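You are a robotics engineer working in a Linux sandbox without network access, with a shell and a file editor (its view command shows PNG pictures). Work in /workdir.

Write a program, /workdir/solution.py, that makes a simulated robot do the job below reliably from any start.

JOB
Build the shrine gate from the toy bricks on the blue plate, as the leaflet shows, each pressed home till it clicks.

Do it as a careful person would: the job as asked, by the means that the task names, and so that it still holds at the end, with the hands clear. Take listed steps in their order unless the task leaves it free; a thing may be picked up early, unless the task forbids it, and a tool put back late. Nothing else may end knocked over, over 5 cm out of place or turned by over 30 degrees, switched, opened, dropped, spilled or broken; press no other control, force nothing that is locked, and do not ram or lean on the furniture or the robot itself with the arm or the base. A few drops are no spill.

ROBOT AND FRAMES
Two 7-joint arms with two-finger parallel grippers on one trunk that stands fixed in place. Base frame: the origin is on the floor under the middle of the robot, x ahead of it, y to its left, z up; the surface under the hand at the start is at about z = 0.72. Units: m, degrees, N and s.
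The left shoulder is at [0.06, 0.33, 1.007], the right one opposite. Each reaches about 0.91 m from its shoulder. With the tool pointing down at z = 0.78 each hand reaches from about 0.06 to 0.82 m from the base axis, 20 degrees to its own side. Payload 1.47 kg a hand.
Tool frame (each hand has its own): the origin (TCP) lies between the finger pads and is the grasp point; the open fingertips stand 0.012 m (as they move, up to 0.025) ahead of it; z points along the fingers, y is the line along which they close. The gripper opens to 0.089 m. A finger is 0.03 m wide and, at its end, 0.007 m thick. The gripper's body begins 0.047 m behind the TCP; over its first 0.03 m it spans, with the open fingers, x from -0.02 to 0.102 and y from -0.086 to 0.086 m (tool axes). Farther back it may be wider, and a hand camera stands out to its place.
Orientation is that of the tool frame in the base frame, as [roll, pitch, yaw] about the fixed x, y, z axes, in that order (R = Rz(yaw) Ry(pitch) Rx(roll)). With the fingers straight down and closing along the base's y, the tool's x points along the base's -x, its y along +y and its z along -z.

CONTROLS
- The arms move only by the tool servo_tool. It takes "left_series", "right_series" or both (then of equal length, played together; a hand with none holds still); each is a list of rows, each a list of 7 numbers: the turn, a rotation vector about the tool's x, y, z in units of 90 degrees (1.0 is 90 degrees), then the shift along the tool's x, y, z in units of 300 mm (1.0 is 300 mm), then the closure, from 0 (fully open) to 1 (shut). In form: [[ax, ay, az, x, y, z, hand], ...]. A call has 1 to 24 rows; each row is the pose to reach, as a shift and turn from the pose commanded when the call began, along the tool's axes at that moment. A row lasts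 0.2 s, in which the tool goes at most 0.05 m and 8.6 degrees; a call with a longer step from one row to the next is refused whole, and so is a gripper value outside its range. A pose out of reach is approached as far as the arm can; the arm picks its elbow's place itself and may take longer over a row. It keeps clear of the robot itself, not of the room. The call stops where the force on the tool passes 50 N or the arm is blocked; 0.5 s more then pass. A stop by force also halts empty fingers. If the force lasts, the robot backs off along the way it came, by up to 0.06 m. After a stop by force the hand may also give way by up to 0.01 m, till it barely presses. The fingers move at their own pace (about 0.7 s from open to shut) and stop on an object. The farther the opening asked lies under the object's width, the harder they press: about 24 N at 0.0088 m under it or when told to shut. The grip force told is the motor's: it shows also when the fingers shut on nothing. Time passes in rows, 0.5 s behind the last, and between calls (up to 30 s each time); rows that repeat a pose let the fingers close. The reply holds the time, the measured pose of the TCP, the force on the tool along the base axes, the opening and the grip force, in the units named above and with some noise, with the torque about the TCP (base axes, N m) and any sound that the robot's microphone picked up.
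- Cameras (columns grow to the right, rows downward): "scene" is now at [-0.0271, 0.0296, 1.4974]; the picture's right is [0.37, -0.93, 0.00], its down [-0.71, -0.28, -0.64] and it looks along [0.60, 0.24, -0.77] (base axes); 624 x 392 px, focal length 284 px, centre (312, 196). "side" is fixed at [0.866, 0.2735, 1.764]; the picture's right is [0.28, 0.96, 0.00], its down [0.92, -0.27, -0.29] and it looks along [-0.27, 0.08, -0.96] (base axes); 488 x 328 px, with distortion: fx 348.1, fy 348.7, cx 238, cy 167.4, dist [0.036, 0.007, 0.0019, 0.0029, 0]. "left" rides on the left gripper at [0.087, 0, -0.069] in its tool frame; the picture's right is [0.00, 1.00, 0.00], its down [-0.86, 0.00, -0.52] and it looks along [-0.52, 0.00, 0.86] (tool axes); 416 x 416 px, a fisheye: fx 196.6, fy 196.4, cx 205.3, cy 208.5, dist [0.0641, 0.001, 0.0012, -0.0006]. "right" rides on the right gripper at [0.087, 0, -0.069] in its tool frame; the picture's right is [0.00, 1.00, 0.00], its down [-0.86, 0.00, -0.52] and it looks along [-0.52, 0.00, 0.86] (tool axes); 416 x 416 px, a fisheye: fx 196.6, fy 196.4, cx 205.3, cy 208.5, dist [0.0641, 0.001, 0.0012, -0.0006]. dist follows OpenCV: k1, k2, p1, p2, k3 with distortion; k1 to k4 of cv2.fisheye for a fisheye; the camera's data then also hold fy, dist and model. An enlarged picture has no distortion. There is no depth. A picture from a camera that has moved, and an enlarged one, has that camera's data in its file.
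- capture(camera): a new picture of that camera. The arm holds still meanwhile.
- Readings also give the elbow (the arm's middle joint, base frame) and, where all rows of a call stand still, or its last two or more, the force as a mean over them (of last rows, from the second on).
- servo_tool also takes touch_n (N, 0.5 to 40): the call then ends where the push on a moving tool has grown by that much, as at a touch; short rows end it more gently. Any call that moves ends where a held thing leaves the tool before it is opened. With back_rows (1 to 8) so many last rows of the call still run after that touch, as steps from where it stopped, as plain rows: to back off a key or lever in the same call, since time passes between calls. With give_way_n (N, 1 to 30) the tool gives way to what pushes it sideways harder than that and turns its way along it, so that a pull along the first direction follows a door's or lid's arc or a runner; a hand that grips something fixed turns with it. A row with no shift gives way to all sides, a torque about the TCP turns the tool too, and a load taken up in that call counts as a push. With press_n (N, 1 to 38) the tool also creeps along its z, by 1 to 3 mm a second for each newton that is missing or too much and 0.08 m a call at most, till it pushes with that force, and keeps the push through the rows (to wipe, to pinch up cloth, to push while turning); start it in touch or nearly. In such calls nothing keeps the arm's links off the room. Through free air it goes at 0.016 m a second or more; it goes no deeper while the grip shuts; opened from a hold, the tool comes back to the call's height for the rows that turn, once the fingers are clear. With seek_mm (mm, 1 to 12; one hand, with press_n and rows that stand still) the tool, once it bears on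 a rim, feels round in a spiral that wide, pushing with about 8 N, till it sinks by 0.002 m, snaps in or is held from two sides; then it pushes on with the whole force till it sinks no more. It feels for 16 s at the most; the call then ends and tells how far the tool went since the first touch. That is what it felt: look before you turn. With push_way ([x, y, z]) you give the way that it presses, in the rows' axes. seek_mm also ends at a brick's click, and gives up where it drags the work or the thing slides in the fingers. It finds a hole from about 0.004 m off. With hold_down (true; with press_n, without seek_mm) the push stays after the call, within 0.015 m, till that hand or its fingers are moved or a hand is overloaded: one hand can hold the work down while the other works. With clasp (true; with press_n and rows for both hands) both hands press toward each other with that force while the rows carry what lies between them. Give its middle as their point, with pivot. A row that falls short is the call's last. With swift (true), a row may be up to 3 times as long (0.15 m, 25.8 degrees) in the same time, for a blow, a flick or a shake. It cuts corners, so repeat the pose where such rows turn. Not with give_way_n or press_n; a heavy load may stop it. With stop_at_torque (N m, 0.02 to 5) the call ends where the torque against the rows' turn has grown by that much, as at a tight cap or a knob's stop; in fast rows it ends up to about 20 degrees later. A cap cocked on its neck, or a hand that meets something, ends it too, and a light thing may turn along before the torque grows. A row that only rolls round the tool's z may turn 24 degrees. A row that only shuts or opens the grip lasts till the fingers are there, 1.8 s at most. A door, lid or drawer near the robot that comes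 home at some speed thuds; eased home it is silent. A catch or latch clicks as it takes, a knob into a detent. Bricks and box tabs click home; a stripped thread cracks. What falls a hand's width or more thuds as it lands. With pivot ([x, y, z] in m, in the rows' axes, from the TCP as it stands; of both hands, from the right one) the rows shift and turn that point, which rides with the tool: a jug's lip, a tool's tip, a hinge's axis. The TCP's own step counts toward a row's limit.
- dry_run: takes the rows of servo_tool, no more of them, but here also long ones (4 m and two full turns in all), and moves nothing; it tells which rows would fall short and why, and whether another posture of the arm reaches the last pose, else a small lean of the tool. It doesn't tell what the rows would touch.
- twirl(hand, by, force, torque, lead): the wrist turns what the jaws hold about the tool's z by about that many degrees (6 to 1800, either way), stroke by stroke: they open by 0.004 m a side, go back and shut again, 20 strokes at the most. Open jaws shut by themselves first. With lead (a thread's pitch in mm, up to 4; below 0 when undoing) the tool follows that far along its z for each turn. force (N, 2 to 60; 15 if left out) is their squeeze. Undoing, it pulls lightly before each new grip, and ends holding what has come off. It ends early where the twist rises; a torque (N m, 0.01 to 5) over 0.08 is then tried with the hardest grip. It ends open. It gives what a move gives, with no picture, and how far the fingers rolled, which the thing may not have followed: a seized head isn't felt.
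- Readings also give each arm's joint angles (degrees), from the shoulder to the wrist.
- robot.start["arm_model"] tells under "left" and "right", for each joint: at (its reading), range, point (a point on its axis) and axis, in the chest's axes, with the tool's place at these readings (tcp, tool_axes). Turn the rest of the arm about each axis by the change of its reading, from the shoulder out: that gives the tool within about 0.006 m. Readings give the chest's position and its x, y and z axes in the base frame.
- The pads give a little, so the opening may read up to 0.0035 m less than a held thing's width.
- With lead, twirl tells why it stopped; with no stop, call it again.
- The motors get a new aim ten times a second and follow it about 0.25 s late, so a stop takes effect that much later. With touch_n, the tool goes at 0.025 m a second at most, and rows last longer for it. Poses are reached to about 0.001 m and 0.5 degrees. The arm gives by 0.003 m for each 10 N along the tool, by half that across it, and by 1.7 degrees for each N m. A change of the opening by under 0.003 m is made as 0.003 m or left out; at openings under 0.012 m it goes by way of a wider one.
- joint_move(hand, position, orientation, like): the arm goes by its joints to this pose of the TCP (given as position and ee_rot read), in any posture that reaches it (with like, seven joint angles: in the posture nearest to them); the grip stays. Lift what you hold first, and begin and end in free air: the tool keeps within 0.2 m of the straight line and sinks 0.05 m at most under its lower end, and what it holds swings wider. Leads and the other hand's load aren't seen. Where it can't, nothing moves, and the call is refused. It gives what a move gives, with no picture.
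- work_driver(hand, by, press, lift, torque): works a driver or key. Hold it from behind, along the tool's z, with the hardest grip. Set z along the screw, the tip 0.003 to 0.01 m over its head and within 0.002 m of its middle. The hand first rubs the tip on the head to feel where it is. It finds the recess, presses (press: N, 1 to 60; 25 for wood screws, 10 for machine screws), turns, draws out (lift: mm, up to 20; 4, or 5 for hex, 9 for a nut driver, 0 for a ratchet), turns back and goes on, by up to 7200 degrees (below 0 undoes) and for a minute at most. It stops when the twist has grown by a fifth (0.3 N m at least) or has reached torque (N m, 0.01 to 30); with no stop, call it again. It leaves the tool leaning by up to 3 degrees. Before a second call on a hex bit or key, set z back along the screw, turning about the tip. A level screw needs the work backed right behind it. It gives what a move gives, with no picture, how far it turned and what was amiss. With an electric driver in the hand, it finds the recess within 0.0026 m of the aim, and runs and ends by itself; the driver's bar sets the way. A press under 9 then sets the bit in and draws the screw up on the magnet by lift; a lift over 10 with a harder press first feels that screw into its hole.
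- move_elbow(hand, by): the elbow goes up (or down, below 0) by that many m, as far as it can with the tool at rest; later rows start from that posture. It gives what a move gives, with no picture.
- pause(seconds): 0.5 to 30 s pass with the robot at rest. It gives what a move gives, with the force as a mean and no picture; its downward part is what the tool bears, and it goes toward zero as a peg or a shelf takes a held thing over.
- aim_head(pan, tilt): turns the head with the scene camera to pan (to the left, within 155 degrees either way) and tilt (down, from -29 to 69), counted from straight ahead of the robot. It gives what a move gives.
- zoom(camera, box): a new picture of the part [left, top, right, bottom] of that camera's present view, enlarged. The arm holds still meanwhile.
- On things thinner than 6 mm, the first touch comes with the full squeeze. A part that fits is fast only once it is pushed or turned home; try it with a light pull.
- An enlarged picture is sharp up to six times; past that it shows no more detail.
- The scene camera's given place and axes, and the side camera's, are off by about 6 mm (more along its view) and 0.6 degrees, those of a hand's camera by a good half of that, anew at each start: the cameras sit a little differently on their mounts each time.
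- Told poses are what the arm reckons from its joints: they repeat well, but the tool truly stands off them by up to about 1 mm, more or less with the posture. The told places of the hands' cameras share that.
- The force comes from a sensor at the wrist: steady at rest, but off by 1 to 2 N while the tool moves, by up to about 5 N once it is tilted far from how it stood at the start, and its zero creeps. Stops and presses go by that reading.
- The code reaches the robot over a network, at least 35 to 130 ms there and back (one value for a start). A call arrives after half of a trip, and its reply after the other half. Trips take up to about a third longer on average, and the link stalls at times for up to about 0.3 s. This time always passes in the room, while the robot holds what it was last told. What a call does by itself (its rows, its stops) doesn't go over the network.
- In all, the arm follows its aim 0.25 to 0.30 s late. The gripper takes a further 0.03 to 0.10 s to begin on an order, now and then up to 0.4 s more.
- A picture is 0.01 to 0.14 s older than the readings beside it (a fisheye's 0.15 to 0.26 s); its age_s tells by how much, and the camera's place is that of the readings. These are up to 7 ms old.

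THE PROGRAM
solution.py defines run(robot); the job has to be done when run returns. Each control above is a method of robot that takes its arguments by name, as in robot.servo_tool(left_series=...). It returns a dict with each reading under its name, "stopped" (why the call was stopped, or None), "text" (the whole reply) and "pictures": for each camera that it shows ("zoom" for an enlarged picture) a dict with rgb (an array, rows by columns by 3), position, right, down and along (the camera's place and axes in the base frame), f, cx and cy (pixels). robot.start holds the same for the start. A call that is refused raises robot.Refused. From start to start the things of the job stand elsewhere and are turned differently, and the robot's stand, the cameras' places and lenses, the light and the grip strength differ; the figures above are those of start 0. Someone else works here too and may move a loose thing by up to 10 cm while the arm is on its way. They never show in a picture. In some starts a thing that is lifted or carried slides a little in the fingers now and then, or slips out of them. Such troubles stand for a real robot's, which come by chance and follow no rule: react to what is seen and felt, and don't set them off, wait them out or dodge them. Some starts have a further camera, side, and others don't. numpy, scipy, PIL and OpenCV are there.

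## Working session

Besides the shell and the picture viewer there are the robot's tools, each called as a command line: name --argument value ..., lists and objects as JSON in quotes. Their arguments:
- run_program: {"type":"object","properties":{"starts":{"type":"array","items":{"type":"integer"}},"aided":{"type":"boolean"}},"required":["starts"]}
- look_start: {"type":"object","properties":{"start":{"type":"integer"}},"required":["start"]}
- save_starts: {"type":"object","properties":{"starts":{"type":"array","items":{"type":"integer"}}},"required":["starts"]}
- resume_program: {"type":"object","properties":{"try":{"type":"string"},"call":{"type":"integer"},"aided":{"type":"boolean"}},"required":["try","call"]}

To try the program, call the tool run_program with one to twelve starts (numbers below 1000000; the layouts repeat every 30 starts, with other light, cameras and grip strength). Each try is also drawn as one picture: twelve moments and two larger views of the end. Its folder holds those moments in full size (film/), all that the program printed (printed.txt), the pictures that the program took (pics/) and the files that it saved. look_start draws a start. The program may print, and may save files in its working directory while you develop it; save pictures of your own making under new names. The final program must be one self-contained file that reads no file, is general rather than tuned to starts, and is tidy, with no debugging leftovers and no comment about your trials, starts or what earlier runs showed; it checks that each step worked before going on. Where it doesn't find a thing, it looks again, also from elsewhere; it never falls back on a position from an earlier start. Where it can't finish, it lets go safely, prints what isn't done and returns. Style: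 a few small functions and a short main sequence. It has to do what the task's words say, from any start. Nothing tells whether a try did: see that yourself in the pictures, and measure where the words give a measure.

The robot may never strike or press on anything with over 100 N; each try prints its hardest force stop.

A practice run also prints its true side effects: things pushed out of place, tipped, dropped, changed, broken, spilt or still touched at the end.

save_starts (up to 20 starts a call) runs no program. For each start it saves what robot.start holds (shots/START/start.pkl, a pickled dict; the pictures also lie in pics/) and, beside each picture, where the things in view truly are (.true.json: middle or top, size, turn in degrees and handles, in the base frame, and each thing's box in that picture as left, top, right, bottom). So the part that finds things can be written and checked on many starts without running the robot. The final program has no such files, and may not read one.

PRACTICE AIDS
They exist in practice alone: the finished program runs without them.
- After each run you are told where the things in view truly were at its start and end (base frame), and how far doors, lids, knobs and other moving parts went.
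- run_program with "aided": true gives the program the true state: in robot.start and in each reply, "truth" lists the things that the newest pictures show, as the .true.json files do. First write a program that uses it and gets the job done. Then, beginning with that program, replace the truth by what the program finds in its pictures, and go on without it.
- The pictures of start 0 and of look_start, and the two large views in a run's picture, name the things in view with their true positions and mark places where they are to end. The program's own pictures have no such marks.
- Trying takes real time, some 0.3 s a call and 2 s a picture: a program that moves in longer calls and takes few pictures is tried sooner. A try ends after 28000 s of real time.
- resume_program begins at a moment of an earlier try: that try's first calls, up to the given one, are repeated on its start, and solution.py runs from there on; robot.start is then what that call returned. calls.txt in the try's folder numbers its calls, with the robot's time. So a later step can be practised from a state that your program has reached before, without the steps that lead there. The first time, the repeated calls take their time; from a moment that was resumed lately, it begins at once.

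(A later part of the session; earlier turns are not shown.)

```bash
cd /workdir && cat src/c_arm.py src/d_scene.py
```

```text
# ---------------------------------------------------------------- arm and hand camera

def azimuth(point, shoulder=SHOULDER):
    return np.arctan2(point[1] - shoulder[1], point[0] - shoulder[0])


def to_polar(tool, shoulder=SHOULDER):
    """Radius, azimuth, height, swivel of the camera away from outward, and the lean along two axes."""
    bearing = azimuth(tool[:3, 3], shoulder)
    axis = np.cross((0, 0, -1), tool[:3, 2])
    lean = axis * np.arccos(np.clip(-tool[2, 2], -1, 1)) / max(norm(axis), 1e-9)
    swivel = wrap(yaw_of(pose(turn=-lean) @ tool) - bearing)
    return np.r_[norm((tool[:3, 3] - shoulder)[:2]), bearing, tool[2, 3], swivel, apply(level(0, 0, 0, -bearing), lean)[:2]]


def from_polar(polar, shoulder=SHOULDER):
    radius, bearing, height, swivel, roll, pitch = polar
    return level(*shoulder[:2], 0, bearing) @ pose((radius, 0, height), (roll, pitch, 0)) @ level(0, 0, 0, swivel) @ DOWN


def forearm(tool):
    """Points from the left arm's elbow, taken to point up, to its wrist."""
    wrist = tool[:3, 3] - 0.247 * tool[:3, 2] - SHOULDER
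    across = wrist - tool[:3, 2] * (wrist @ tool[:3, 2])
    wrist -= 0.076 * across / norm(across)
    span, way = norm(wrist), wrist / norm(wrist)
    out, up = (span ** 2 + UPPER_ARM ** 2 - FOREARM ** 2) / (2 * span), (0, 0, 1) - way * way[2]
    return SHOULDER + np.linspace(out * way + np.sqrt(max(0, UPPER_ARM ** 2 - out ** 2)) * up / norm(up), wrist, 10)


class Arm:
    """Smooth moves, guarded approaches and presses of one arm."""

    def __init__(self, robot, side):
        self.robot, self.side, self.closure, self.clicked, self.knocks = robot, side, 0.0, False, 0
        self.shoulder = SHOULDER * (1, 1 if side == "left" else -1, 1)
        self.note(robot.start)
        self.aim = self.tcp

    def note(self, reply):
        position, angles, self.width, self.force = (
            reply[f"{self.side}_{name}"] for name in ("position", "ee_rot", "gripper_width", "force"))
        self.tcp = pose(position, Rotation.from_euler("xyz", angles, degrees=True).as_rotvec())
        self.stopped = reply["stopped"]
        self.knocks += "blocked" in str(self.stopped)
        for sound in re.findall("click|pop", str(reply.get("heard"))):
            self.clicked = sound == "click"

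    def send(self, poses, loaded=False, **options):
        steps = inv(self.aim) @ np.array(poses)
        rows = [[*turn_of(step) / (np.pi / 2), *step[:3, 3] / 0.3, self.closure] for step in steps]
        try:
            self.note(self.robot.servo_tool(**{f"{self.side}_series": np.array(rows).tolist()}, **options))
        except self.robot.Refused as refusal:
            raise Setback(f"a move was refused ({refusal})") from refusal
        told, way = poses[-1], steps[-1, :3, 3]
        if self.stopped:
            share = (inv(self.aim) @ self.tcp)[:3, 3] @ way / max(way @ way, 1e-9)
            told = self.aim @ pose(share * way, share * turn_of(steps[-1]))
        gap = vector_of(inv(told) @ self.tcp)
        if loaded and not self.stopped:
            self.aim = told
        else:
            self.aim = told @ pose(0.3 * gap[:3], 0.3 * gap[3:]) if norm(gap[:3]) < 0.0015 else self.tcp

    def path(self, target, shares):
        start, end = to_polar(self.aim, self.shoulder), to_polar(target, self.shoulder)
        return [from_polar(start + (end - start) * share, self.shoulder) for share in shares]

    def extent(self, target, stride):
        """In how many rows of that stride the way can be made."""
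        way = np.array(self.path(target, np.linspace(0, 1, 9)))
        steps = inv(way[:-1]) @ way[1:]
        return 8 * max(max(norm(step[:3, 3]) / stride, norm(turn_of(step)) / (8 * DEG)) for step in steps)

    def move(self, target, settle=0):
        """Ease to a pose through free air."""
        while self.extent(target, 0.04) > 13:
            self.move(self.path(target, [0.5])[0])
        count = int(1.5 * self.extent(target, 0.04)) + 2
        shares = np.minimum(np.arange(1, count + settle + 1) / count, 1)
        self.send(self.path(target, shares ** 2 * (3 - 2 * shares)))
        if self.stopped or norm(self.tcp[:3, 3] - target[:3, 3]) > 0.01:
            raise Setback(f"the {self.side} arm did not get where it should")

    def approach(self, target, touch, stride=0.002, settle=0):
        """Go slowly to a pose; tell whether something was touched on the way."""
        count = min(20, int(self.extent(target, stride)) + 1)
        self.send(self.path(target, np.minimum(np.arange(1, count + settle + 1) / count, 1)), touch_n=touch)
        return bool(self.stopped)

    def push(self, start, force):
        """Bear down with about that force. The loaded arm yields upward and outward and tilts, so aim the other way."""
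        polar = to_polar(start, self.shoulder)
        radius, polar[2] = polar[0], self.tcp[2, 3]
        inward = 0.35 - (polar[2] - 0.8) - 0.6 * (radius - 0.63)
        tilt = (0.045 + 0.165 * (polar[2] - 0.8)) * DEG
        self.send([from_polar(polar + force * np.array([-0.0008 * inward, 0, -0.0008, 0, 0, tilt]), self.shoulder)] * 2, loaded=True)

    def press(self, home, most, jam=np.inf):
        """Push harder and harder till it clicks or the tool is past the height of home.

        Give up early, and tell False, where the tool sticks higher than jam over its home.
        """
        start, zero, first = self.aim, self.force[2], self.tcp[2, 3] - home
        for force in np.arange(5.3, most + 5, 5.3):
            self.push(start, force)
            height = self.tcp[2, 3] - home
            self.clicked &= height < max(0.0015, first - 0.0015)
            stuck = force > 15 and height > max(jam, first - 0.0008)
            if stuck or self.clicked or self.stopped or height < -0.0015 or self.force[2] - zero > most - 2:
                break
        self.push(start, 0)
        return not stuck

    def grip(self, opening):
        self.closure = float(np.clip(1 - opening / FULL_OPENING, 0, 1))
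        self.send([self.aim])


class Eye:
    """The left hand's camera."""

    def __init__(self, robot, arm):
        self.robot, self.arm, self.lens = robot, arm, robot.start["pictures"]["left"]
        self.on_tool, self.mount = inv(arm.tcp) @ camera_pose(self.lens), np.eye(4)

    def view(self, picture):
        return View(picture, self.mount, (GRIPPER_BODY + fingers(self.arm.width)).at(self.arm.tcp).solids)

    def wide(self):
        return self.view(self.robot.capture(camera="left")["pictures"]["left"])

    def zoom(self, middle, half):
        size = np.array(self.lens["rgb"].shape[1::-1])
        half = np.clip(half, 0.08 * size[0], 0.28 * size[0])
        middle = np.clip(middle, half + 0.05 * size, 0.95 * size - half)
        box = [int(value) for value in (*middle - half, *middle + half)]
        return self.view(self.robot.zoom(camera="left", box=box)["pictures"]["zoom"])

    def look_at(self, points, margin=12):
        pixels = through_lens(self.lens, apply(inv(self.arm.tcp @ self.on_tool @ self.mount), points))
        return self.zoom((pixels.min(0) + pixels.max(0)) / 2, np.ptp(pixels, axis=0).max() / 2 + margin)

    def calibrate(self, sightings, base):
        """Find how the camera sits on its mount from (view, pose) fits of the base plate; give the misfit in pixels."""
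        corners = grid((-0.08, 0.08), (-0.032, 0.032), [PLATE])

        def misses(state):
            mount, plate = pose(state[:3], state[3:6]), raised(base @ level(*state[6:8], 0, state[9]), state[8])
            seen = [through_lens(view.lens, apply(inv(view.told @ mount) @ plate, corners))
                    - view.project(apply(fit, corners)) for view, fit in sightings]
            return np.r_[np.ravel(seen), state / (*[0.004] * 3, *[0.5 * DEG] * 3, 0.02, 0.02, 0.0005, 0.1)]

        result = least_squares(misses, np.zeros(10), x_scale=0.001)
        self.mount = pose(result.x[:3], result.x[3:6])
        return np.sqrt(np.mean(result.fun[:-10] ** 2))

# ---------------------------------------------------------------- what lies where

CELL, VOXEL = 0.0025, 0.003
MAP_X, MAP_Y = np.arange(0.25, 1.0, CELL), np.arange(-0.25, 0.92, CELL)
CELLS = grid(MAP_X, MAP_Y, [TABLE + 0.008])
SURE, LIKELY = 0.5, 0.35
LEAFLET_TOP = TABLE + 0.265


@dataclass(eq=False)
class Piece:
    kind: Kind
    pose: np.ndarray

    @property
    def model(self):
        return self.kind.model.at(self.pose)

    @property
    def standing(self):
        """Whether it stands studs up on the bare table."""
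        return self.pose[2, 2] > np.cos(3 * DEG) and abs(self.pose[2, 3] - TABLE) < 0.0025

    def levelled(self):
        return Piece(self.kind, level(*self.pose[:2, 3], TABLE, yaw_of(self.pose)))


def colour_map(views):
    """The colour of each cell of the table, as the wide views agree on it. Large things count as "other"."""
    votes = np.zeros((len(COLOURS), len(CELLS)))
    for view in views:
        if view.fisheye:
            seen = np.flatnonzero(view.sees(CELLS))
            votes[view.read(colour_labels(view.rgb), view.project(CELLS[seen])), seen] += 1
    votes = votes.reshape(-1, len(MAP_X), len(MAP_Y))
    votes[-1] += ~votes.any(0)
    thing = (votes[0] <= 0.25 * votes.sum(0)) | (votes[1:4].max(0) >= 0.5 * votes.sum(0))
    glare_proof = np.array([0, 4, 4, 4, 2, 1, 0.7])[:, None, None]
    colours = np.array(COLOURS)[(ndimage.uniform_filter(votes * thing, (1, 5, 5)) * glare_proof).argmax(0) * thing]
    colours[ndimage.binary_opening(ndimage.binary_fill_holes(thing), np.ones((41, 41)))] = "other"
    return colours


def base_guess(colours):
    """The level pose in which the outline of the base plate covers most blue and least table."""
    blue = np.select([colours == "blue", colours == "wood", colours == "other"], [1, -0.5, 0], 0.2)
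    offsets, found = spread(0.09, CELL), []
    for yaw in np.arange(0, np.pi, 3 * DEG):
        inside = (abs(apply(level(0, 0, 0, -yaw), grid(offsets, offsets, [0]))) < BASE.size / 2).all(1)
        cover = cv2.filter2D(blue, -1, inside.reshape(len(offsets), -1) / inside.sum())
        found.append((cover.max(), level(*CELLS[cover.argmax(), :2], TABLE, yaw)))
    return best_of(found)[1]


def patches(colours, colour):
    """The patches of a colour that have table around them, as (level pose, length, width)."""
    labels, count = ndimage.label(ndimage.binary_opening(colours == colour, np.ones((3, 3))))
    for index in range(1, count + 1):
        patch = labels == index
        if 0.0005 < patch.sum() * CELL ** 2 < 0.02:
            around = cv2.dilate(patch.astype(np.uint8), np.ones((11, 11))) > patch
            middle, sides, angle = cv2.minAreaRect(CELLS[patch.ravel(), :2].astype(np.float32))
            if (colours[around] == "wood").mean() > 0.3 and norm(middle - SHOULDER[:2]) < 0.92:
                yaw = angle * DEG + np.pi / 2 * (sides[1] > sides[0])
                yield level(*middle, TABLE, yaw), max(sides) + CELL, min(sides) + CELL


def identify(views, colour, place, length, width):
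    """The standing piece that explains a coloured patch best, as (support, piece)."""
    fits = [(0, None)]
    for kind in LOOSE_KINDS:
        if kind.colour == colour and -0.015 < length - kind.length < 0.026 and -0.012 < width - kind.width < 0.02:
            ends = (0, 180) if kind.sloped else (0,)
            turns = np.arange(0, 90, 10) if kind.symmetry == 4 else grid(ends, spread(8, 4)).sum(1)
            score, fit = match_on_table(views, kind.model, place, 0.01, turns * DEG, keep=1 + 2 * kind.sloped)
            fits.append((score, Piece(kind, fit)))
    return best_of(fits)


def footprint(model, margin):
    """The cells of the map under a placed model."""
    corners = np.rint((model.points[:, 1::-1] - (MAP_Y[0], MAP_X[0])) / CELL).astype(np.int32)
    mask = cv2.fillConvexPoly(np.zeros((len(MAP_X), len(MAP_Y)), np.uint8), cv2.convexHull(corners), 1)
    return cv2.dilate(mask, np.ones((2 * round(margin / CELL) + 1,) * 2)) > 0


def evidence(views, colour, known, points):
    """For each point: the views that show this colour there, unexplained by known pieces, less those that show table."""
    total = np.zeros(len(points))
    for view in views:
        labels = colour_labels(view.rgb)
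        votes = (labels == COLOURS.index(colour)) - 1.0 * (labels == 0)
        for piece in known:
            if piece.kind.colour == colour:
                outline = cv2.convexHull(np.rint(view.project(piece.model.points)).astype(np.int32))
                cv2.polylines(cv2.fillConvexPoly(votes, outline, 0), [outline], True, 0, 3)
        votes[[0, -1]] = votes[:, [0, -1]] = 0
        votes = view.read(votes, view.project(points))
        votes[votes > 0] = view.sees(points[votes > 0])
        total += votes
    for piece in known:
        total[(abs(apply(inv(piece.pose), points) - (0, 0, piece.kind.size[2] / 2)) < piece.kind.size / 2 - 0.001).all(1)] = -3
    return np.where(points[:, 2] < TABLE - 0.001, -3, total)


def attitudes(kind):
    """Turns in which a fallen piece may lie: on any face, at any yaw, level or leaning."""
    heading = {1: np.positive, 2: np.abs, 4: np.zeros_like}[kind.symmetry]
    faces = {(*np.rint(turn[:3, 2]), *np.rint(heading(turn[:3, 0]))): turn for turn in CUBE_TURNS}.values()
    step = 10 * DEG if kind.length < 0.07 else 6 * DEG
    leans = [pose(turn=lean) for lean in grid(spread(0.6, step * 1.2), spread(0.6, step * 1.2), [0]) if norm(lean) < 0.66]
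    return [level(0, 0, 0, yaw) @ lean @ face for face in faces for lean in leans for yaw in np.arange(0, 1.55, step)]


def fit_fallen(views, kind, known, place):
    """The pose of a piece that lies anyhow near that place, as (support, piece)."""
    reach, middle = norm(kind.size) / 2 + 0.024, pose((0, 0, -kind.size[2] / 2))
    axis, heights = spread(reach, VOXEL), spread(reach + place[2] - TABLE, VOXEL)
    volume = evidence(views, kind.colour, known, place + grid(axis, axis, heights))
    strides = np.array([len(axis) * len(heights), len(heights), 1]) / VOXEL
    shifts = grid(spread(0.015, VOXEL), spread(0.015, VOXEL), np.arange(0.012, TABLE - place[2], -VOXEL))
    starts, body = np.rint(shifts @ strides).astype(int) + len(volume) // 2, kind.model.points[kind.model.straight][::4]
    guesses = []
    for turn in attitudes(kind):
        cells = np.rint(np.rint(apply(turn @ middle, body) * 0.92 / VOXEL) * VOXEL @ strides).astype(int)
        cover = volume[starts[:, None] + cells].mean(1) - 10 * shifts[:, 2]
        guesses.append((cover.max(), pose(place + shifts[cover.argmax()]) @ turn @ middle))
    guesses = [guess for _, guess in sorted(guesses, key=lambda item: -item[0])[:600]]
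    starts = search(views, kind.model, guesses, grid(*[spread(0.004, 0.002)] * 3), 0.0012)[:16]
    score, fit = best_fit(views, kind.model, [refine(views, kind.model, start, ANYHOW) for start in starts], ANYHOW)
    return score, Piece(kind, fit)


class Scene:
    """The base plate with what is built on it, the loose pieces and the room around other things."""

    def __init__(self):
        self.base, self.built, self.loose, self.doubts, self.room = None, [], [], [], None

    @property
    def gate(self):
        return sum((step.kind.model.at(step.seat) for step in self.built), BASE.model)

    @property
    def pieces(self):
        return [Piece(BASE, self.base), *(Piece(step.kind, self.base @ step.seat) for step in self.built), *self.loose]

    def lacking(self, kind):
        """How many pieces of that kind are neither built in nor found."""
        return sum(step.kind is kind for step in LEAFLET) - sum(piece.kind is kind for piece in self.pieces)

    def find_base(self, views, least=0.4):
        """Find the base plate, and map the room around the leaflet and other large things."""
        colours = colour_map(views)
        large = ndimage.binary_opening(colours == "other", np.ones((21, 21)))
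        self.room = (ndimage.distance_transform_edt(~large) - ndimage.distance_transform_edt(large)) * CELL
        score, base = match_on_table(views, self.gate, base_guess(colours), 0.02, spread(8 * DEG, 2 * DEG))
        if score < least:
            raise Setback("the blue plate is not in sight")
        same_way = self.base is None or base[:3, 0] @ self.base[:3, 0] > 0
        self.base = level(*base[:2, 3], TABLE, yaw_of(base) + np.pi * (not same_way))

    def follow_base(self, views, reach):
        """Fit the gate anew to close pictures. After a wide search, no other row of studs may fit better."""
        score, base = match_closely(views, self.gate, self.base, reach, [0])
        shifts = np.array([(-2, 0), (2, 0), (0, -1), (0, 1)] if reach > 0.005 else []) * PITCH
        if score < max([SURE] + [support(views, self.gate, base @ level(*shift, 0)) - 0.02 for shift in shifts]):
            raise Setback("the base plate is not where it was seen")
        self.base = level(*base[:2, 3], TABLE, yaw_of(base))

    def on_seat(self, step):
        """The loose piece that has come to rest right on this step's studs, or None."""
        for piece in self.loose:
            off = inv(self.base @ step.seat) @ piece.pose
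            turn = wrap(step.kind.symmetry * yaw_of(off)) / step.kind.symmetry
            if piece.kind is step.kind and norm(off[:3, 3] * (1, 1, 0.4)) < 0.0035 and norm((turn, *off[:2, 2])) < 8 * DEG:
                return piece
        return None

    def find_pieces(self, views):
        """Find the pieces that stand free on the table, but for places where a close look has shown otherwise."""
        gate, self.loose = self.gate.at(self.base), []
        for view in views:
            view.blockers += gate.solids
        colours = colour_map(views)
        colours[footprint(gate, 0.003)] = "wood"
        fits = [identify(views, colour, *patch) for colour in COLOURS[2:6] for patch in patches(colours, colour)]
        for score, piece in sorted(fits, key=lambda item: -item[0]):
            if score > SURE and self.lacking(piece.kind) and all(norm(piece.pose[:3, 3] - at) > 0.015 for at in self.doubts):
                self.loose.append(piece.levelled())

    def trace_of(self, views, colour):
        """Where the views show something of that colour that is not accounted for, or None."""
        axes = np.arange(0.3, 0.98, 0.006), np.arange(-0.2, 0.88, 0.006), np.arange(TABLE + 0.002, 0.9, 0.006)
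        points = grid(*axes)
        votes = np.maximum(evidence(views, colour, self.pieces, points), 0) ** 2 * (self.room_at(points) > 0)
        votes = ndimage.uniform_filter(votes.reshape([len(axis) for axis in axes]), (5, 5, 3))
        blobs = ndimage.label(votes > 0.4 * votes.max())[0].ravel()
        blob = points[blobs == blobs[votes.argmax()]]
        return (blob.min(0) + blob.max(0)) / 2 if votes.max() > 0.8 else None

    def add_fallen(self, views, kinds):
        """Fit a piece of one of these kinds to what the views show of their colour; tell whether one was found."""
        if (place := self.trace_of(views, kinds[0].colour)) is None:
            return False
        for view in views:
            view.blockers += self.solids_near(place)
        score, piece = best_of(fit_fallen(views, kind, self.pieces, place) for kind in kinds)
        if score > LIKELY:
            self.loose.append(piece.levelled() if piece.standing else piece)
        return score > LIKELY

    def solids_near(self, place, but=None):
        return [solid for piece in self.pieces for solid in piece.model.solids
                if piece is not but and norm(piece.pose[:2, 3] - place[:2]) < 0.15]

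    def obstacles(self, but=None):
        return np.concatenate([piece.model.points[::2] for piece in self.pieces if piece is not but])

    def gaps_at(self, points):
        """Piece by piece: the height of its top, and its distance from each of the points, seen from above."""
        clouds = [piece.model.points for piece in self.pieces]
        return (np.array([[cloud[:, 2].max()] for cloud in clouds]),
                np.array([cKDTree(cloud[:, :2]).query(points[:, :2], distance_upper_bound=0.15)[0] for cloud in clouds]))

    def room_at(self, points):
        """Distance from the points, seen from above, to the leaflet, the toy box and what is unseen; below 0 inside."""
        index = (points[:, :2] - (MAP_X[0], MAP_Y[0])) / CELL
        room = ndimage.map_coordinates(self.room, index.T, order=1, mode="nearest")
        return np.where(points[:, 2] > LEAFLET_TOP + 0.025, 1, room)

    def leaflet_gap(self, points):
        """How near the points come to the leaflet, which leans back toward the robot."""
        feet = points * (1, 1, 0) + (np.minimum(points[:, 2:], LEAFLET_TOP) - TABLE) * (np.tan(30 * DEG), 0, 0)
        return np.hypot(np.maximum(0, points[:, 2] - LEAFLET_TOP), np.maximum(0, self.room_at(feet))).min()
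```

```bash
cd /workdir && cat src/e_plan.py src/f_build.py
```

```text
# ---------------------------------------------------------------- planning grasps and ways

PLAY = 0.010


@dataclass
class Grasp:
    """A pose of the tool and its opening for taking a piece, and how the piece then sits in the tool's frame."""
    piece: Piece
    tool: np.ndarray
    opening: float
    held: Piece


@functools.cache
def hand(opening):
    return HAND_BULK + fingers(opening)


def cheapest(options, further_cost):
    """Of (cost, option) pairs, the option whose cost and further cost add up to least, or None."""
    least, best = np.inf, None
    for cost, option in sorted(options, key=lambda item: item[0]):
        if cost < least and (total := cost + further_cost(option)) < least:
            least, best = total, option
    return best


def clearance(tool, solids, points):
    local = apply(inv(tool), points[norm(points[:, :2] - tool[:2, 3], axis=1) < 0.2])
    return min((local @ planes[:, :3].T + planes[:, 3]).max(1).min(initial=1) for planes in solids)


def strain(scene, tool):
    """By how much the arm is too straight or too folded in that pose, or its forearm too near the leaflet."""
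    points = forearm(tool)
    return max(0, 1.085 - points[0, 2], 0.32 - norm(points[-1] - SHOULDER), 0.075 - scene.leaflet_gap(points))


def crowding(scene, tool, opening, others):
    """The cost of sliding the hand into that pose: infinite where it does not reach or would touch something."""
    swivel = to_polar(tool)[3]
    if abs(swivel) > 140 * DEG or strain(scene, tool) or strain(scene, tool @ pose((0, 0, -0.05))):
        return np.inf
    points = apply(tool, hand(opening).points)
    room = scene.room_at(points).min()
    if points[:, 2].min() < TABLE + 0.0005 or room < -0.045:
        return np.inf
    gap = min(clearance(tool @ pose((0, 0, -back)), hand(opening).solids, others) for back in (0, 0.025, 0.05))
    cost = 1000 * max(0, 0.008 - gap) + 300 * max(0, 0.015 - room) + (swivel / (90 * DEG)) ** 4
    return cost if gap > 0.002 else np.inf


def grasp_at(piece, spot, width, tip_height, roll=0.0, pitch=0.0):
    """A grasp across the y of a spot on the piece's lowest face, with the lowest fingertip that high over it."""
    opening, pivot = round(width + PLAY, 4), spot @ level(0, 0, tip_height + 0.0115) @ DOWN
    rolled, pitched = pose(turn=(roll, 0, 0)), pose(turn=(0, pitch, 0))
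    down = (rolled @ pitched)[2, :3]
    lowest = abs(down) @ (0.0155, opening / 2 + 0.007, tip_length(opening))
    pitched = pitched @ pose((0, 0, (0.0115 - lowest) / down[2]))
    return Grasp(piece, pivot @ rolled @ pitched, opening, Piece(piece.kind, inv(pivot @ pitched) @ piece.pose))


def building_grasps(piece, step):
    """Upright grasps from which the piece can be pressed onto its seat, with the fingers off its neighbour."""
    kind = piece.kind
    tip_height = 0.001 if kind.height < BRICK else 0.005 if kind.sloped else 0.007
    alongs = [-0.006] if kind.sloped else [-0.002, 0.002] if step.beside else [0]
    for along, quarter in itertools.product(alongs, range(0, 4, 1 if kind.symmetry == 4 else 2)):
        yield grasp_at(piece, piece.pose @ level(0, 0, 0, quarter * np.pi / 2) @ level(along, 0, 0), kind.width, tip_height)


def fetching_grasps(piece):
    """Grasps of a piece that lies anyhow, leaning if need be, as (cost, maker of the grasp)."""
    kind = piece.kind
    middle = piece.pose @ pose((0, 0, kind.size[2] / 2))
    for turn in sorted(CUBE_TURNS, key=lambda turn: -(middle @ turn)[2, 2])[:4]:
        long, wide, high = abs(kind.size @ turn[:3, :3])
        if wide > FULL_OPENING - PLAY or kind.sloped and abs(turn[0, 1]) > 0.5 and turn[2, 2] > 0.5:
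            continue
        tip_heights = {max(0.0015, high - 0.03), max(0.003, high - 0.02), max(0.003, high - 0.015)}
        rolls = spread(2, 2) if high < BRICK or wide > 0.05 else spread(22, 2) if piece.standing else spread(24, 8)
        for along, tip_height, roll, pitch in itertools.product(
                spread(max(0, long / 2 - 0.018), PITCH), tip_heights, rolls, range(-30, 61, 5)):
            spot = (along - 0.006 * kind.sloped * turn[0, 0], 0, -high / 2)
            cost = abs(pitch) / 10 + abs(roll) / 3 + 60 * abs(along) + 100 * tip_height + 50 * wide
            yield cost, functools.partial(grasp_at, piece, middle @ turn @ pose(spot), wide, tip_height, roll * DEG, pitch * DEG)


@functools.cache
def ways_up(kind):
    """Rows of a cost and an up-direction in which a piece may be let go: on a face, or tilted so that it drops onto it."""
    found = []
    for turn in CUBE_TURNS:
        long, _, high = abs(kind.size @ turn[:3, :3])
        for tilt in np.arange(0, np.arctan2(long, high) - 12 * DEG, 4 * DEG):
            cost = 12 * (1 - turn[2, 2]) + 300 * (high - kind.size[2]) + 5 * tilt
            found.append((cost, *apply(turn, (np.sin(tilt), 0, np.cos(tilt)))))
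    return np.array(found)


def landing(held, opening):
    """The best way to set the held piece on the table, studs up if it can be done, as (cost, the tool's pose)."""
    ways = ways_up(held.kind)
    ups = ways[:, 1:] @ held.pose[:3, :3].T
    lowest, leans = (held.model.points @ ups.T).min(0), np.arccos(np.clip(-ups[:, 2], -1, 1))
    clear = ((hand(opening).points @ ups.T).min(0) > lowest + 0.0005) & (leans < 66 * DEG)
    best = np.argmin(ways[:, 0] + 2 * leans ** 2 + 100 * ~clear)
    turn = np.cross(ups[best], (0, 0, -1)) / np.sinc(leans[best] / np.pi)
    return ways[best, 0] + 2 * leans[best] ** 2 + 100 * ~clear[best], level(0, 0, TABLE - lowest[best]) @ DOWN @ pose(turn=turn)


def grasp_to_build(scene, pieces, step):
    """The best grasp of one of these pieces for building it in, or None."""
    options = [(10 * norm(piece.pose[:2, 3] - scene.base[:2, 3]), grasp)
               for piece in pieces if piece.standing for grasp in building_grasps(piece, step)]
    return cheapest(options, lambda grasp: crowding(scene, grasp.tool, grasp.opening, scene.obstacles(but=grasp.piece)))


def grasp_to_fetch(scene, pieces):
    """The best grasp of one of these pieces for standing it in a better place, or None."""
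    others = {piece: scene.obstacles(but=piece) for piece in pieces}

    def further_cost(make):
        grasp = make()
        cost = crowding(scene, grasp.tool, grasp.opening, others[grasp.piece])
        if cost == np.inf or clearance(np.eye(4), HAND_BULK.solids, grasp.held.model.points) < 0.004:
            return np.inf
        return cost + landing(grasp.held, grasp.opening)[0]

    make = cheapest([option for piece in pieces for option in fetching_grasps(piece)], further_cost)
    return make and make()


def free_spot(scene, held, opening, tool):
    """A pose of the tool that sets the held piece down, not far from the tool's present one, with room around it.

    A piece that does not come down level and studs up needs more room, to fall over or to be taken again.
    """
    rest, others = landing(held, opening)[1], scene.obstacles()
    targets = np.array([level(*SHOULDER[:2], 0, bearing) @ level(radius, 0, 0, swivel) @ rest for radius, bearing, swivel
                        in grid(np.arange(0.47, 0.66, 0.02), spread(51 * DEG, 3 * DEG), spread(120 * DEG, 30 * DEG))])
    outline = held.model.points[held.model.straight][::12]
    points = np.concatenate([apply(target, outline) for target in targets])
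    tops, gaps = scene.gaps_at(points)
    need = 1 if (rest @ held.pose)[2, 2] > 0.99 else 2
    cramped = (300 * np.maximum(0, need * 0.03 + 0.4 * (tops - TABLE) - gaps).max(0)
               + 150 * np.maximum(0, need * 0.08 - scene.room_at(points))).reshape(len(targets), -1).max(1)
    costs = cramped + 8 * norm(targets[:, :2, 3] - tool[:2, 3], axis=1) - targets[:, :3, 0] @ tool[:3, 0]
    target = cheapest(zip(costs, targets), lambda target: crowding(scene, target, opening, others))
    if target is None:
        raise Setback(f"there is no room to set the {held.kind.name} down")
    return target


def route(scene, start, end, load):
    """Poses that take the hand and its load over the pieces and round the leaflet, no higher than need be."""
    first, last = to_polar(start), to_polar(end)

    def sweep(*leg):
        return [from_polar(polar) for polar in np.linspace(*leg, 12)]

    def height(*leg):
        points = np.concatenate([apply(raised(tool, -tool[2, 3]), load) for tool in sweep(*leg)])
        tops, gaps = scene.gaps_at(points)
        return (np.where(gaps < 0.025, tops, TABLE + BRICK).max(0) + 0.02 - points[:, 2]).max()

    def tightness(middle):
        return sum(max(0, 0.03 - scene.room_at(apply(tool, load)).min()) + 3 * strain(scene, tool)
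                   for tool in sweep(first, middle) + sweep(middle, last))

    middles = [(first + np.repeat(shares, 3) * (last - first) + (bulge, 0, 0, 0, 0, 0)) * (1, 1, 1, 1, lean, lean)
               for *shares, lean, bulge in itertools.product((0.5, 0, 1), (0.5, 0, 1), (1, 0), (0, 0.03, 0.06))]
    middle = cheapest([(0.03 * norm(2 * middle - first - last), middle) for middle in middles], tightness)
    heights = height(first, middle), height(middle, last)
    for polar, least in ((first, heights[0]), (middle, max(heights)), (last, heights[1])):
        polar[2] = max(polar[2], least)
    stops = map(from_polar, (first, middle, last) if norm(2 * middle - first - last) > 0.004 else (first, last))
    return [stop for stop in stops if min(norm(stop - start), norm(stop - end)) > 0.004]

# ---------------------------------------------------------------- the job

LOOKOUTS = (((0.58, 24, 1.03), (0.58, 0, 1.03), (0.58, -24, 1.03)), ((0.52, 33, 1.07), (0.6, 7, 1.0), (0.52, -31, 1.07)))


class Builder:
    def __init__(self, robot):
        self.robot, self.arm, self.scene = robot, Arm(robot, "left"), Scene()
        self.eye, self.held, self.opening, self.lookouts = Eye(robot, self.arm), None, FULL_OPENING, LOOKOUTS

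    def get_ready(self):
        """Take the right arm out of the way and lift the left hand over the leaflet."""
        right = Arm(self.robot, "right")
        right.move(raised(right.tcp, 1.08 - right.tcp[2, 3]))
        polar = to_polar(right.aim, right.shoulder)
        right.move(from_polar(np.r_[polar[0], -6 * DEG, polar[2:]], right.shoulder))
        self.arm.move(raised(self.arm.tcp, 1.1 - self.arm.tcp[2, 3]))
        self.arm.move(from_polar((0.52, 15 * DEG, 1.1, 90 * DEG * np.sign(to_polar(self.arm.tcp)[3]), 0, 0)))

    def travel(self, target):
        """Go to a pose over everything on the table."""
        if self.scene.base is not None:
            load = (hand(self.opening) + self.held.model if self.held else hand(self.opening)).points[::3]
            for stop in route(self.scene, self.arm.aim, target, load):
                self.arm.move(stop)
        self.arm.move(target, settle=3)

    def overview(self, place=None):
        """Wide pictures from three lookouts, and enlarged ones of the table or of one place."""
        views = []
        for radius, bearing, height in self.lookouts[0][::1 if azimuth(self.arm.tcp[:3, 3]) > 0 else -1]:
            self.travel(from_polar((radius, bearing * DEG, height, 0, 0, -12 * DEG)))
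            if self.arm.closure:
                self.open(FULL_OPENING)
            area = (grid((0.46, 0.8), 0.33 + 0.5 * bearing * DEG + spread(0.18, 0.18), [TABLE]) if place is None
                    else place + grid((-0.09, 0.09), (-0.09, 0.09), [0]))
            views += [self.eye.wide(), self.eye.look_at(area, 0)]
        return views

    def calibrate(self):
        """Look at the base plate from far and near to learn how the camera really sits; then find the pieces."""
        views = self.overview()
        self.scene.find_base(views, 0)
        sightings, base = views[1::2], self.scene.base
        for swivel in (-70 * DEG, 70 * DEG):
            tool = from_polar((min(0.66, norm(base[:2, 3] - SHOULDER[:2])), azimuth(base[:3, 3]), 0.85, swivel, 0, 0))
            self.arm.move(tool, settle=2)
            self.arm.note(self.robot.move_elbow(hand="left", by=0.2))
            self.arm.move(tool, settle=2)
            sightings.append(self.eye.look_at(apply(base, BASE.model.points)))
        fits = [(view, *match_freely([view], BASE.model, base)) for view in sightings]
        good = [(view, fit) for view, score, fit in fits if score > SURE]
        if len(good) < 3 or self.eye.calibrate(good, base) > 0.6:
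            raise Setback("the pictures of the base plate do not agree")
        for view in views:
            view.pose = view.told @ self.eye.mount
        self.survey(views)

    def survey(self, views):
        """Find the base plate and the standing pieces, then look closely at whatever else has a missing piece's colour."""
        scene = self.scene
        scene.find_base(views)
        scene.find_pieces(views)
        for colour in COLOURS[2:6]:
            while kinds := [kind for kind in LOOSE_KINDS if kind.colour == colour and scene.lacking(kind)]:
                place = scene.trace_of(views[::2], colour)
                if place is None or not scene.add_fallen(self.overview(place), kinds):
                    break

    def open(self, opening):
        self.opening = opening
        self.arm.grip(opening)

    def check_hold(self):
        if self.arm.width < 0.004:
            name, self.held = self.held.kind.name, None
            raise Setback(f"the {name} is not in the fingers")

    def pick(self, grasp):
        """Look at the piece from close by, take it and lift it."""
        arm, piece, stand = self.arm, grasp.piece, level(*grasp.piece.pose[:2, 3], TABLE)
        self.open(grasp.opening)
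        self.travel(grasp.tool @ pose((0, 0, -0.05)))
        view = self.eye.look_at(piece.model.points, 25)
        view.blockers += self.scene.solids_near(piece.pose[:3, 3], but=piece)
        score, found = match_closely([view], piece.model.at(inv(stand)), stand, 0.006, spread(4 * DEG, 4 * DEG))
        if score < (SURE if piece.standing else LIKELY):
            self.scene.doubts.append(piece.pose[:3, 3])
            raise Setback(f"the {piece.kind.name} is not where it was seen")
        tool = found @ inv(stand) @ grasp.tool
        arm.move(tool @ pose((0, 0, -0.03)))
        if arm.approach(tool, touch=4, stride=0.004) and norm(arm.tcp[:3, 3] - tool[:3, 3]) > 0.003:
            raise Setback("a finger met something on the way down")
        short = raised(tool, arm.tcp[2, 3] - tool[2, 3])
        arm.grip(0)
        self.scene.loose.remove(piece)
        self.held = Piece(piece.kind, inv(short) @ tool @ grasp.held.pose)
        self.check_hold()
        arm.move(raised(arm.aim, 0.05))
        self.check_hold()

    def put_down(self):
        arm, held = self.arm, self.held
        tool = free_spot(self.scene, held, self.opening, arm.aim)
        self.travel(raised(tool, 0.035))
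        self.check_hold()
        arm.approach(raised(tool, -0.003), touch=3.5)
        self.scene.loose.append(Piece(held.kind, arm.tcp @ held.pose).levelled())
        self.held = None
        self.open(self.opening)
        arm.move(arm.aim @ pose((0, 0, -0.05)))

    def fetch(self, step):
        """Get a piece for this step into the hand. First stand up what has fallen, and move what is too far or hemmed in."""
        scene = self.scene
        for _ in range(6):
            wanted = [piece for piece in scene.loose if piece.kind is step.kind]
            grasp = grasp_to_fetch(scene, [piece for piece in scene.loose if not piece.standing])
            if not grasp and (direct := grasp_to_build(scene, wanted, step)):
                return self.pick(direct)
            neighbours = [piece for piece in scene.loose if piece not in wanted and any(
                clearance(other.pose, other.kind.model.solids, piece.model.points) < 0.025 for other in wanted)]
            grasp = grasp or grasp_to_fetch(scene, wanted) or grasp_to_fetch(scene, neighbours)
            if not grasp:
                break
            self.pick(grasp)
            self.put_down()
            if not grasp.piece.standing:
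                self.survey(self.overview())
        raise Setback(f"no {step.kind.name} is in sight that can be gripped")

    def seating_pose(self, step):
        """The tool's pose that seats the held piece, the way round that keeps the fingers off its neighbour."""
        seat, count = self.scene.base @ step.seat, step.kind.symmetry
        tools = [seat @ level(0, 0, 0, 2 * np.pi * turn / count) @ inv(self.held.pose) for turn in range(count)]
        return min((tool for tool in tools if abs(tool[:3, 0] @ seat[:3, 0]) > 0.7), key=lambda tool:
                   abs(to_polar(tool)[3] - to_polar(self.arm.aim)[3]) - 3000 * step.beside * (inv(seat) @ tool)[0, 3])

    def sight(self, subjects, reach, sink=0.0):
        """Measure where the piece is in the fingers and where the gate stands, in a picture of it with each subject."""
        scene, model, tool = self.scene, self.held.model, self.arm.tcp
        self.check_hold()
        views = [self.eye.look_at(np.r_[apply(tool, model.points), apply(scene.base, subject.points)], 20)
                 for subject in subjects]
        score, found = match_in_hand(views, model, tool, sink)
        if score < LIKELY:
            raise Setback(f"the {self.held.kind.name} does not sit in the fingers as it should")
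        self.held.pose = inv(tool) @ found @ self.held.pose
        for view in views:
            view.blockers += model.at(found).solids
        scene.follow_base(views, reach)

    def feel_height(self, step):
        """Rest the held piece on top of the studs, a little beside its seat, to feel how it sits along the fingers."""
        arm, seat = self.arm, self.scene.base @ step.seat
        tool = pose(seat[:3, :3] @ (0.002 * step.beside, 0.003, STUD)) @ self.seating_pose(step)
        arm.move(raised(tool, 0.025))
        arm.approach(raised(tool, -0.003), touch=3, stride=0.0015)
        start = arm.aim
        arm.push(start, 5)
        rise = arm.tcp[2, 3] - tool[2, 3]
        arm.move(raised(start, 0.005))
        self.check_hold()
        if abs(rise) > 0.0035:
            raise Setback(f"the {step.kind.name} did not meet the studs of its seat")
        self.held.pose = pose((0, 0, rise)) @ self.held.pose
        arm.move(pose(seat[:3, :3] @ (0.001 * step.beside, 0, 0.009)) @ self.seating_pose(step), settle=2)

    def press_on(self, step, nudge=0.0, jam=np.inf):
        """Lower the held piece onto its seat and press. Where it only rests on the studs, lift it again and tell False."""
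        arm, tool = self.arm, self.seating_pose(step) @ pose((nudge, 0, 0))
        arm.move(raised(tool, 0.007))
        arm.approach(raised(tool, -0.002), touch=2, stride=0.001)
        self.check_hold()
        if arm.press(tool[2, 3], 31, jam):
            return True
        self.held.pose = pose((0, 0, arm.tcp[2, 3] - tool[2, 3] - STUD)) @ self.held.pose
        arm.move(raised(arm.aim, 0.004), settle=2)
        return False

    def set_on(self, step):
        """Press the held piece onto its studs, aiming anew after each miss.

        Once it has been pressed the gate may hang on it, so it is then never carried off again.
        """
        self.travel(raised(self.seating_pose(step), 0.045))
        self.sight([self.scene.gate], reach=0.008, sink=0.008)
        self.feel_height(step)
        for misses, nudge in enumerate((0, 0, 0.0007, -0.0007, 0.0013, -0.0013)):
            try:
                self.sight([self.scene.gate, step.kind.model.at(step.seat)], reach=0.002)
            except Setback:
                if misses and self.held:
                    break
                raise
            if self.press_on(step, nudge, jam=0.0038):
                return
        self.press_on(step)

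    def tamp(self, step):
        """Press on the piece's top with the shut fingertips till it clicks; tell whether it is home."""
        arm, kind, seat = self.arm, step.kind, self.scene.base @ step.seat
        yaw = yaw_of(seat) + np.pi * (seat[:3, 0] @ arm.aim[:3, 0] < 0)
        arm.grip(0)
        for share in (0, -1, 1, -1, 1, 0):
            along = -0.008 if kind.sloped else share * (kind.length - kind.width) / 3
            top = level(*apply(seat, (along, 0, kind.size[2] + tip_length(0))), yaw) @ DOWN
            self.travel(raised(top, 0.022))
            arm.approach(raised(top, -0.003), touch=2, stride=0.0015)
            arm.press(top[2, 3], 39)
            home = abs(arm.tcp[2, 3] - top[2, 3]) < 0.002
            arm.move(raised(top, 0.022))
            if home and arm.clicked:
                break
        return home

    def build_in(self, step):
        arm, scene = self.arm, self.scene
        if (piece := scene.on_seat(step)) and self.tamp(step):
            scene.loose.remove(piece)
        else:
            self.fetch(step)
            arm.clicked = False
            self.set_on(step)
            self.held = None
            self.open(self.opening)
            arm.move(raised(arm.aim, 0.045))
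            if not arm.clicked and not self.tamp(step):
                raise Setback(f"the {step.kind.name} has not clicked home")
        scene.built.append(step)
        arm.clicked = False

    def recover(self):
        """Empty the hand and look at the table anew, from other places than the last time."""
        if self.arm.knocks > 2:
            raise Setback("something keeps blocking the arm")
        self.lookouts = self.lookouts[::-1]
        if self.held and self.arm.width > 0.004:
            self.put_down()
        self.held = None
        self.survey(self.overview())

    def withdraw(self):
        """Leave the hand empty and well above the work."""
        with contextlib.suppress(Setback):
            if self.held:
                self.put_down()
        with contextlib.suppress(Setback):
            self.travel(from_polar((0.58, 0, 1.05, to_polar(self.arm.aim)[3], 0, 0)))


def persist(action, remedy, tries):
    """Do something; after a setback apply the remedy and do it again."""
    for attempt in range(tries):
        try:
            if attempt:
                remedy()
            return action()
        except Setback as setback:
            print(f"Setback: {setback}.")
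    raise Setback(f"gave up after {tries} tries")


def run(robot):
    builder = Builder(robot)
    try:
        builder.get_ready()
        persist(builder.calibrate, builder.recover, 3)
        for step in LEAFLET:
            persist(functools.partial(builder.build_in, step), builder.recover, 10)
        print("The shrine gate is built.")
    except Setback as setback:
        left = ", ".join(step.kind.name for step in LEAFLET if step not in builder.scene.built)
        print(f"Not done ({setback}). Still to be built in: {left}.")
    builder.withdraw()
```

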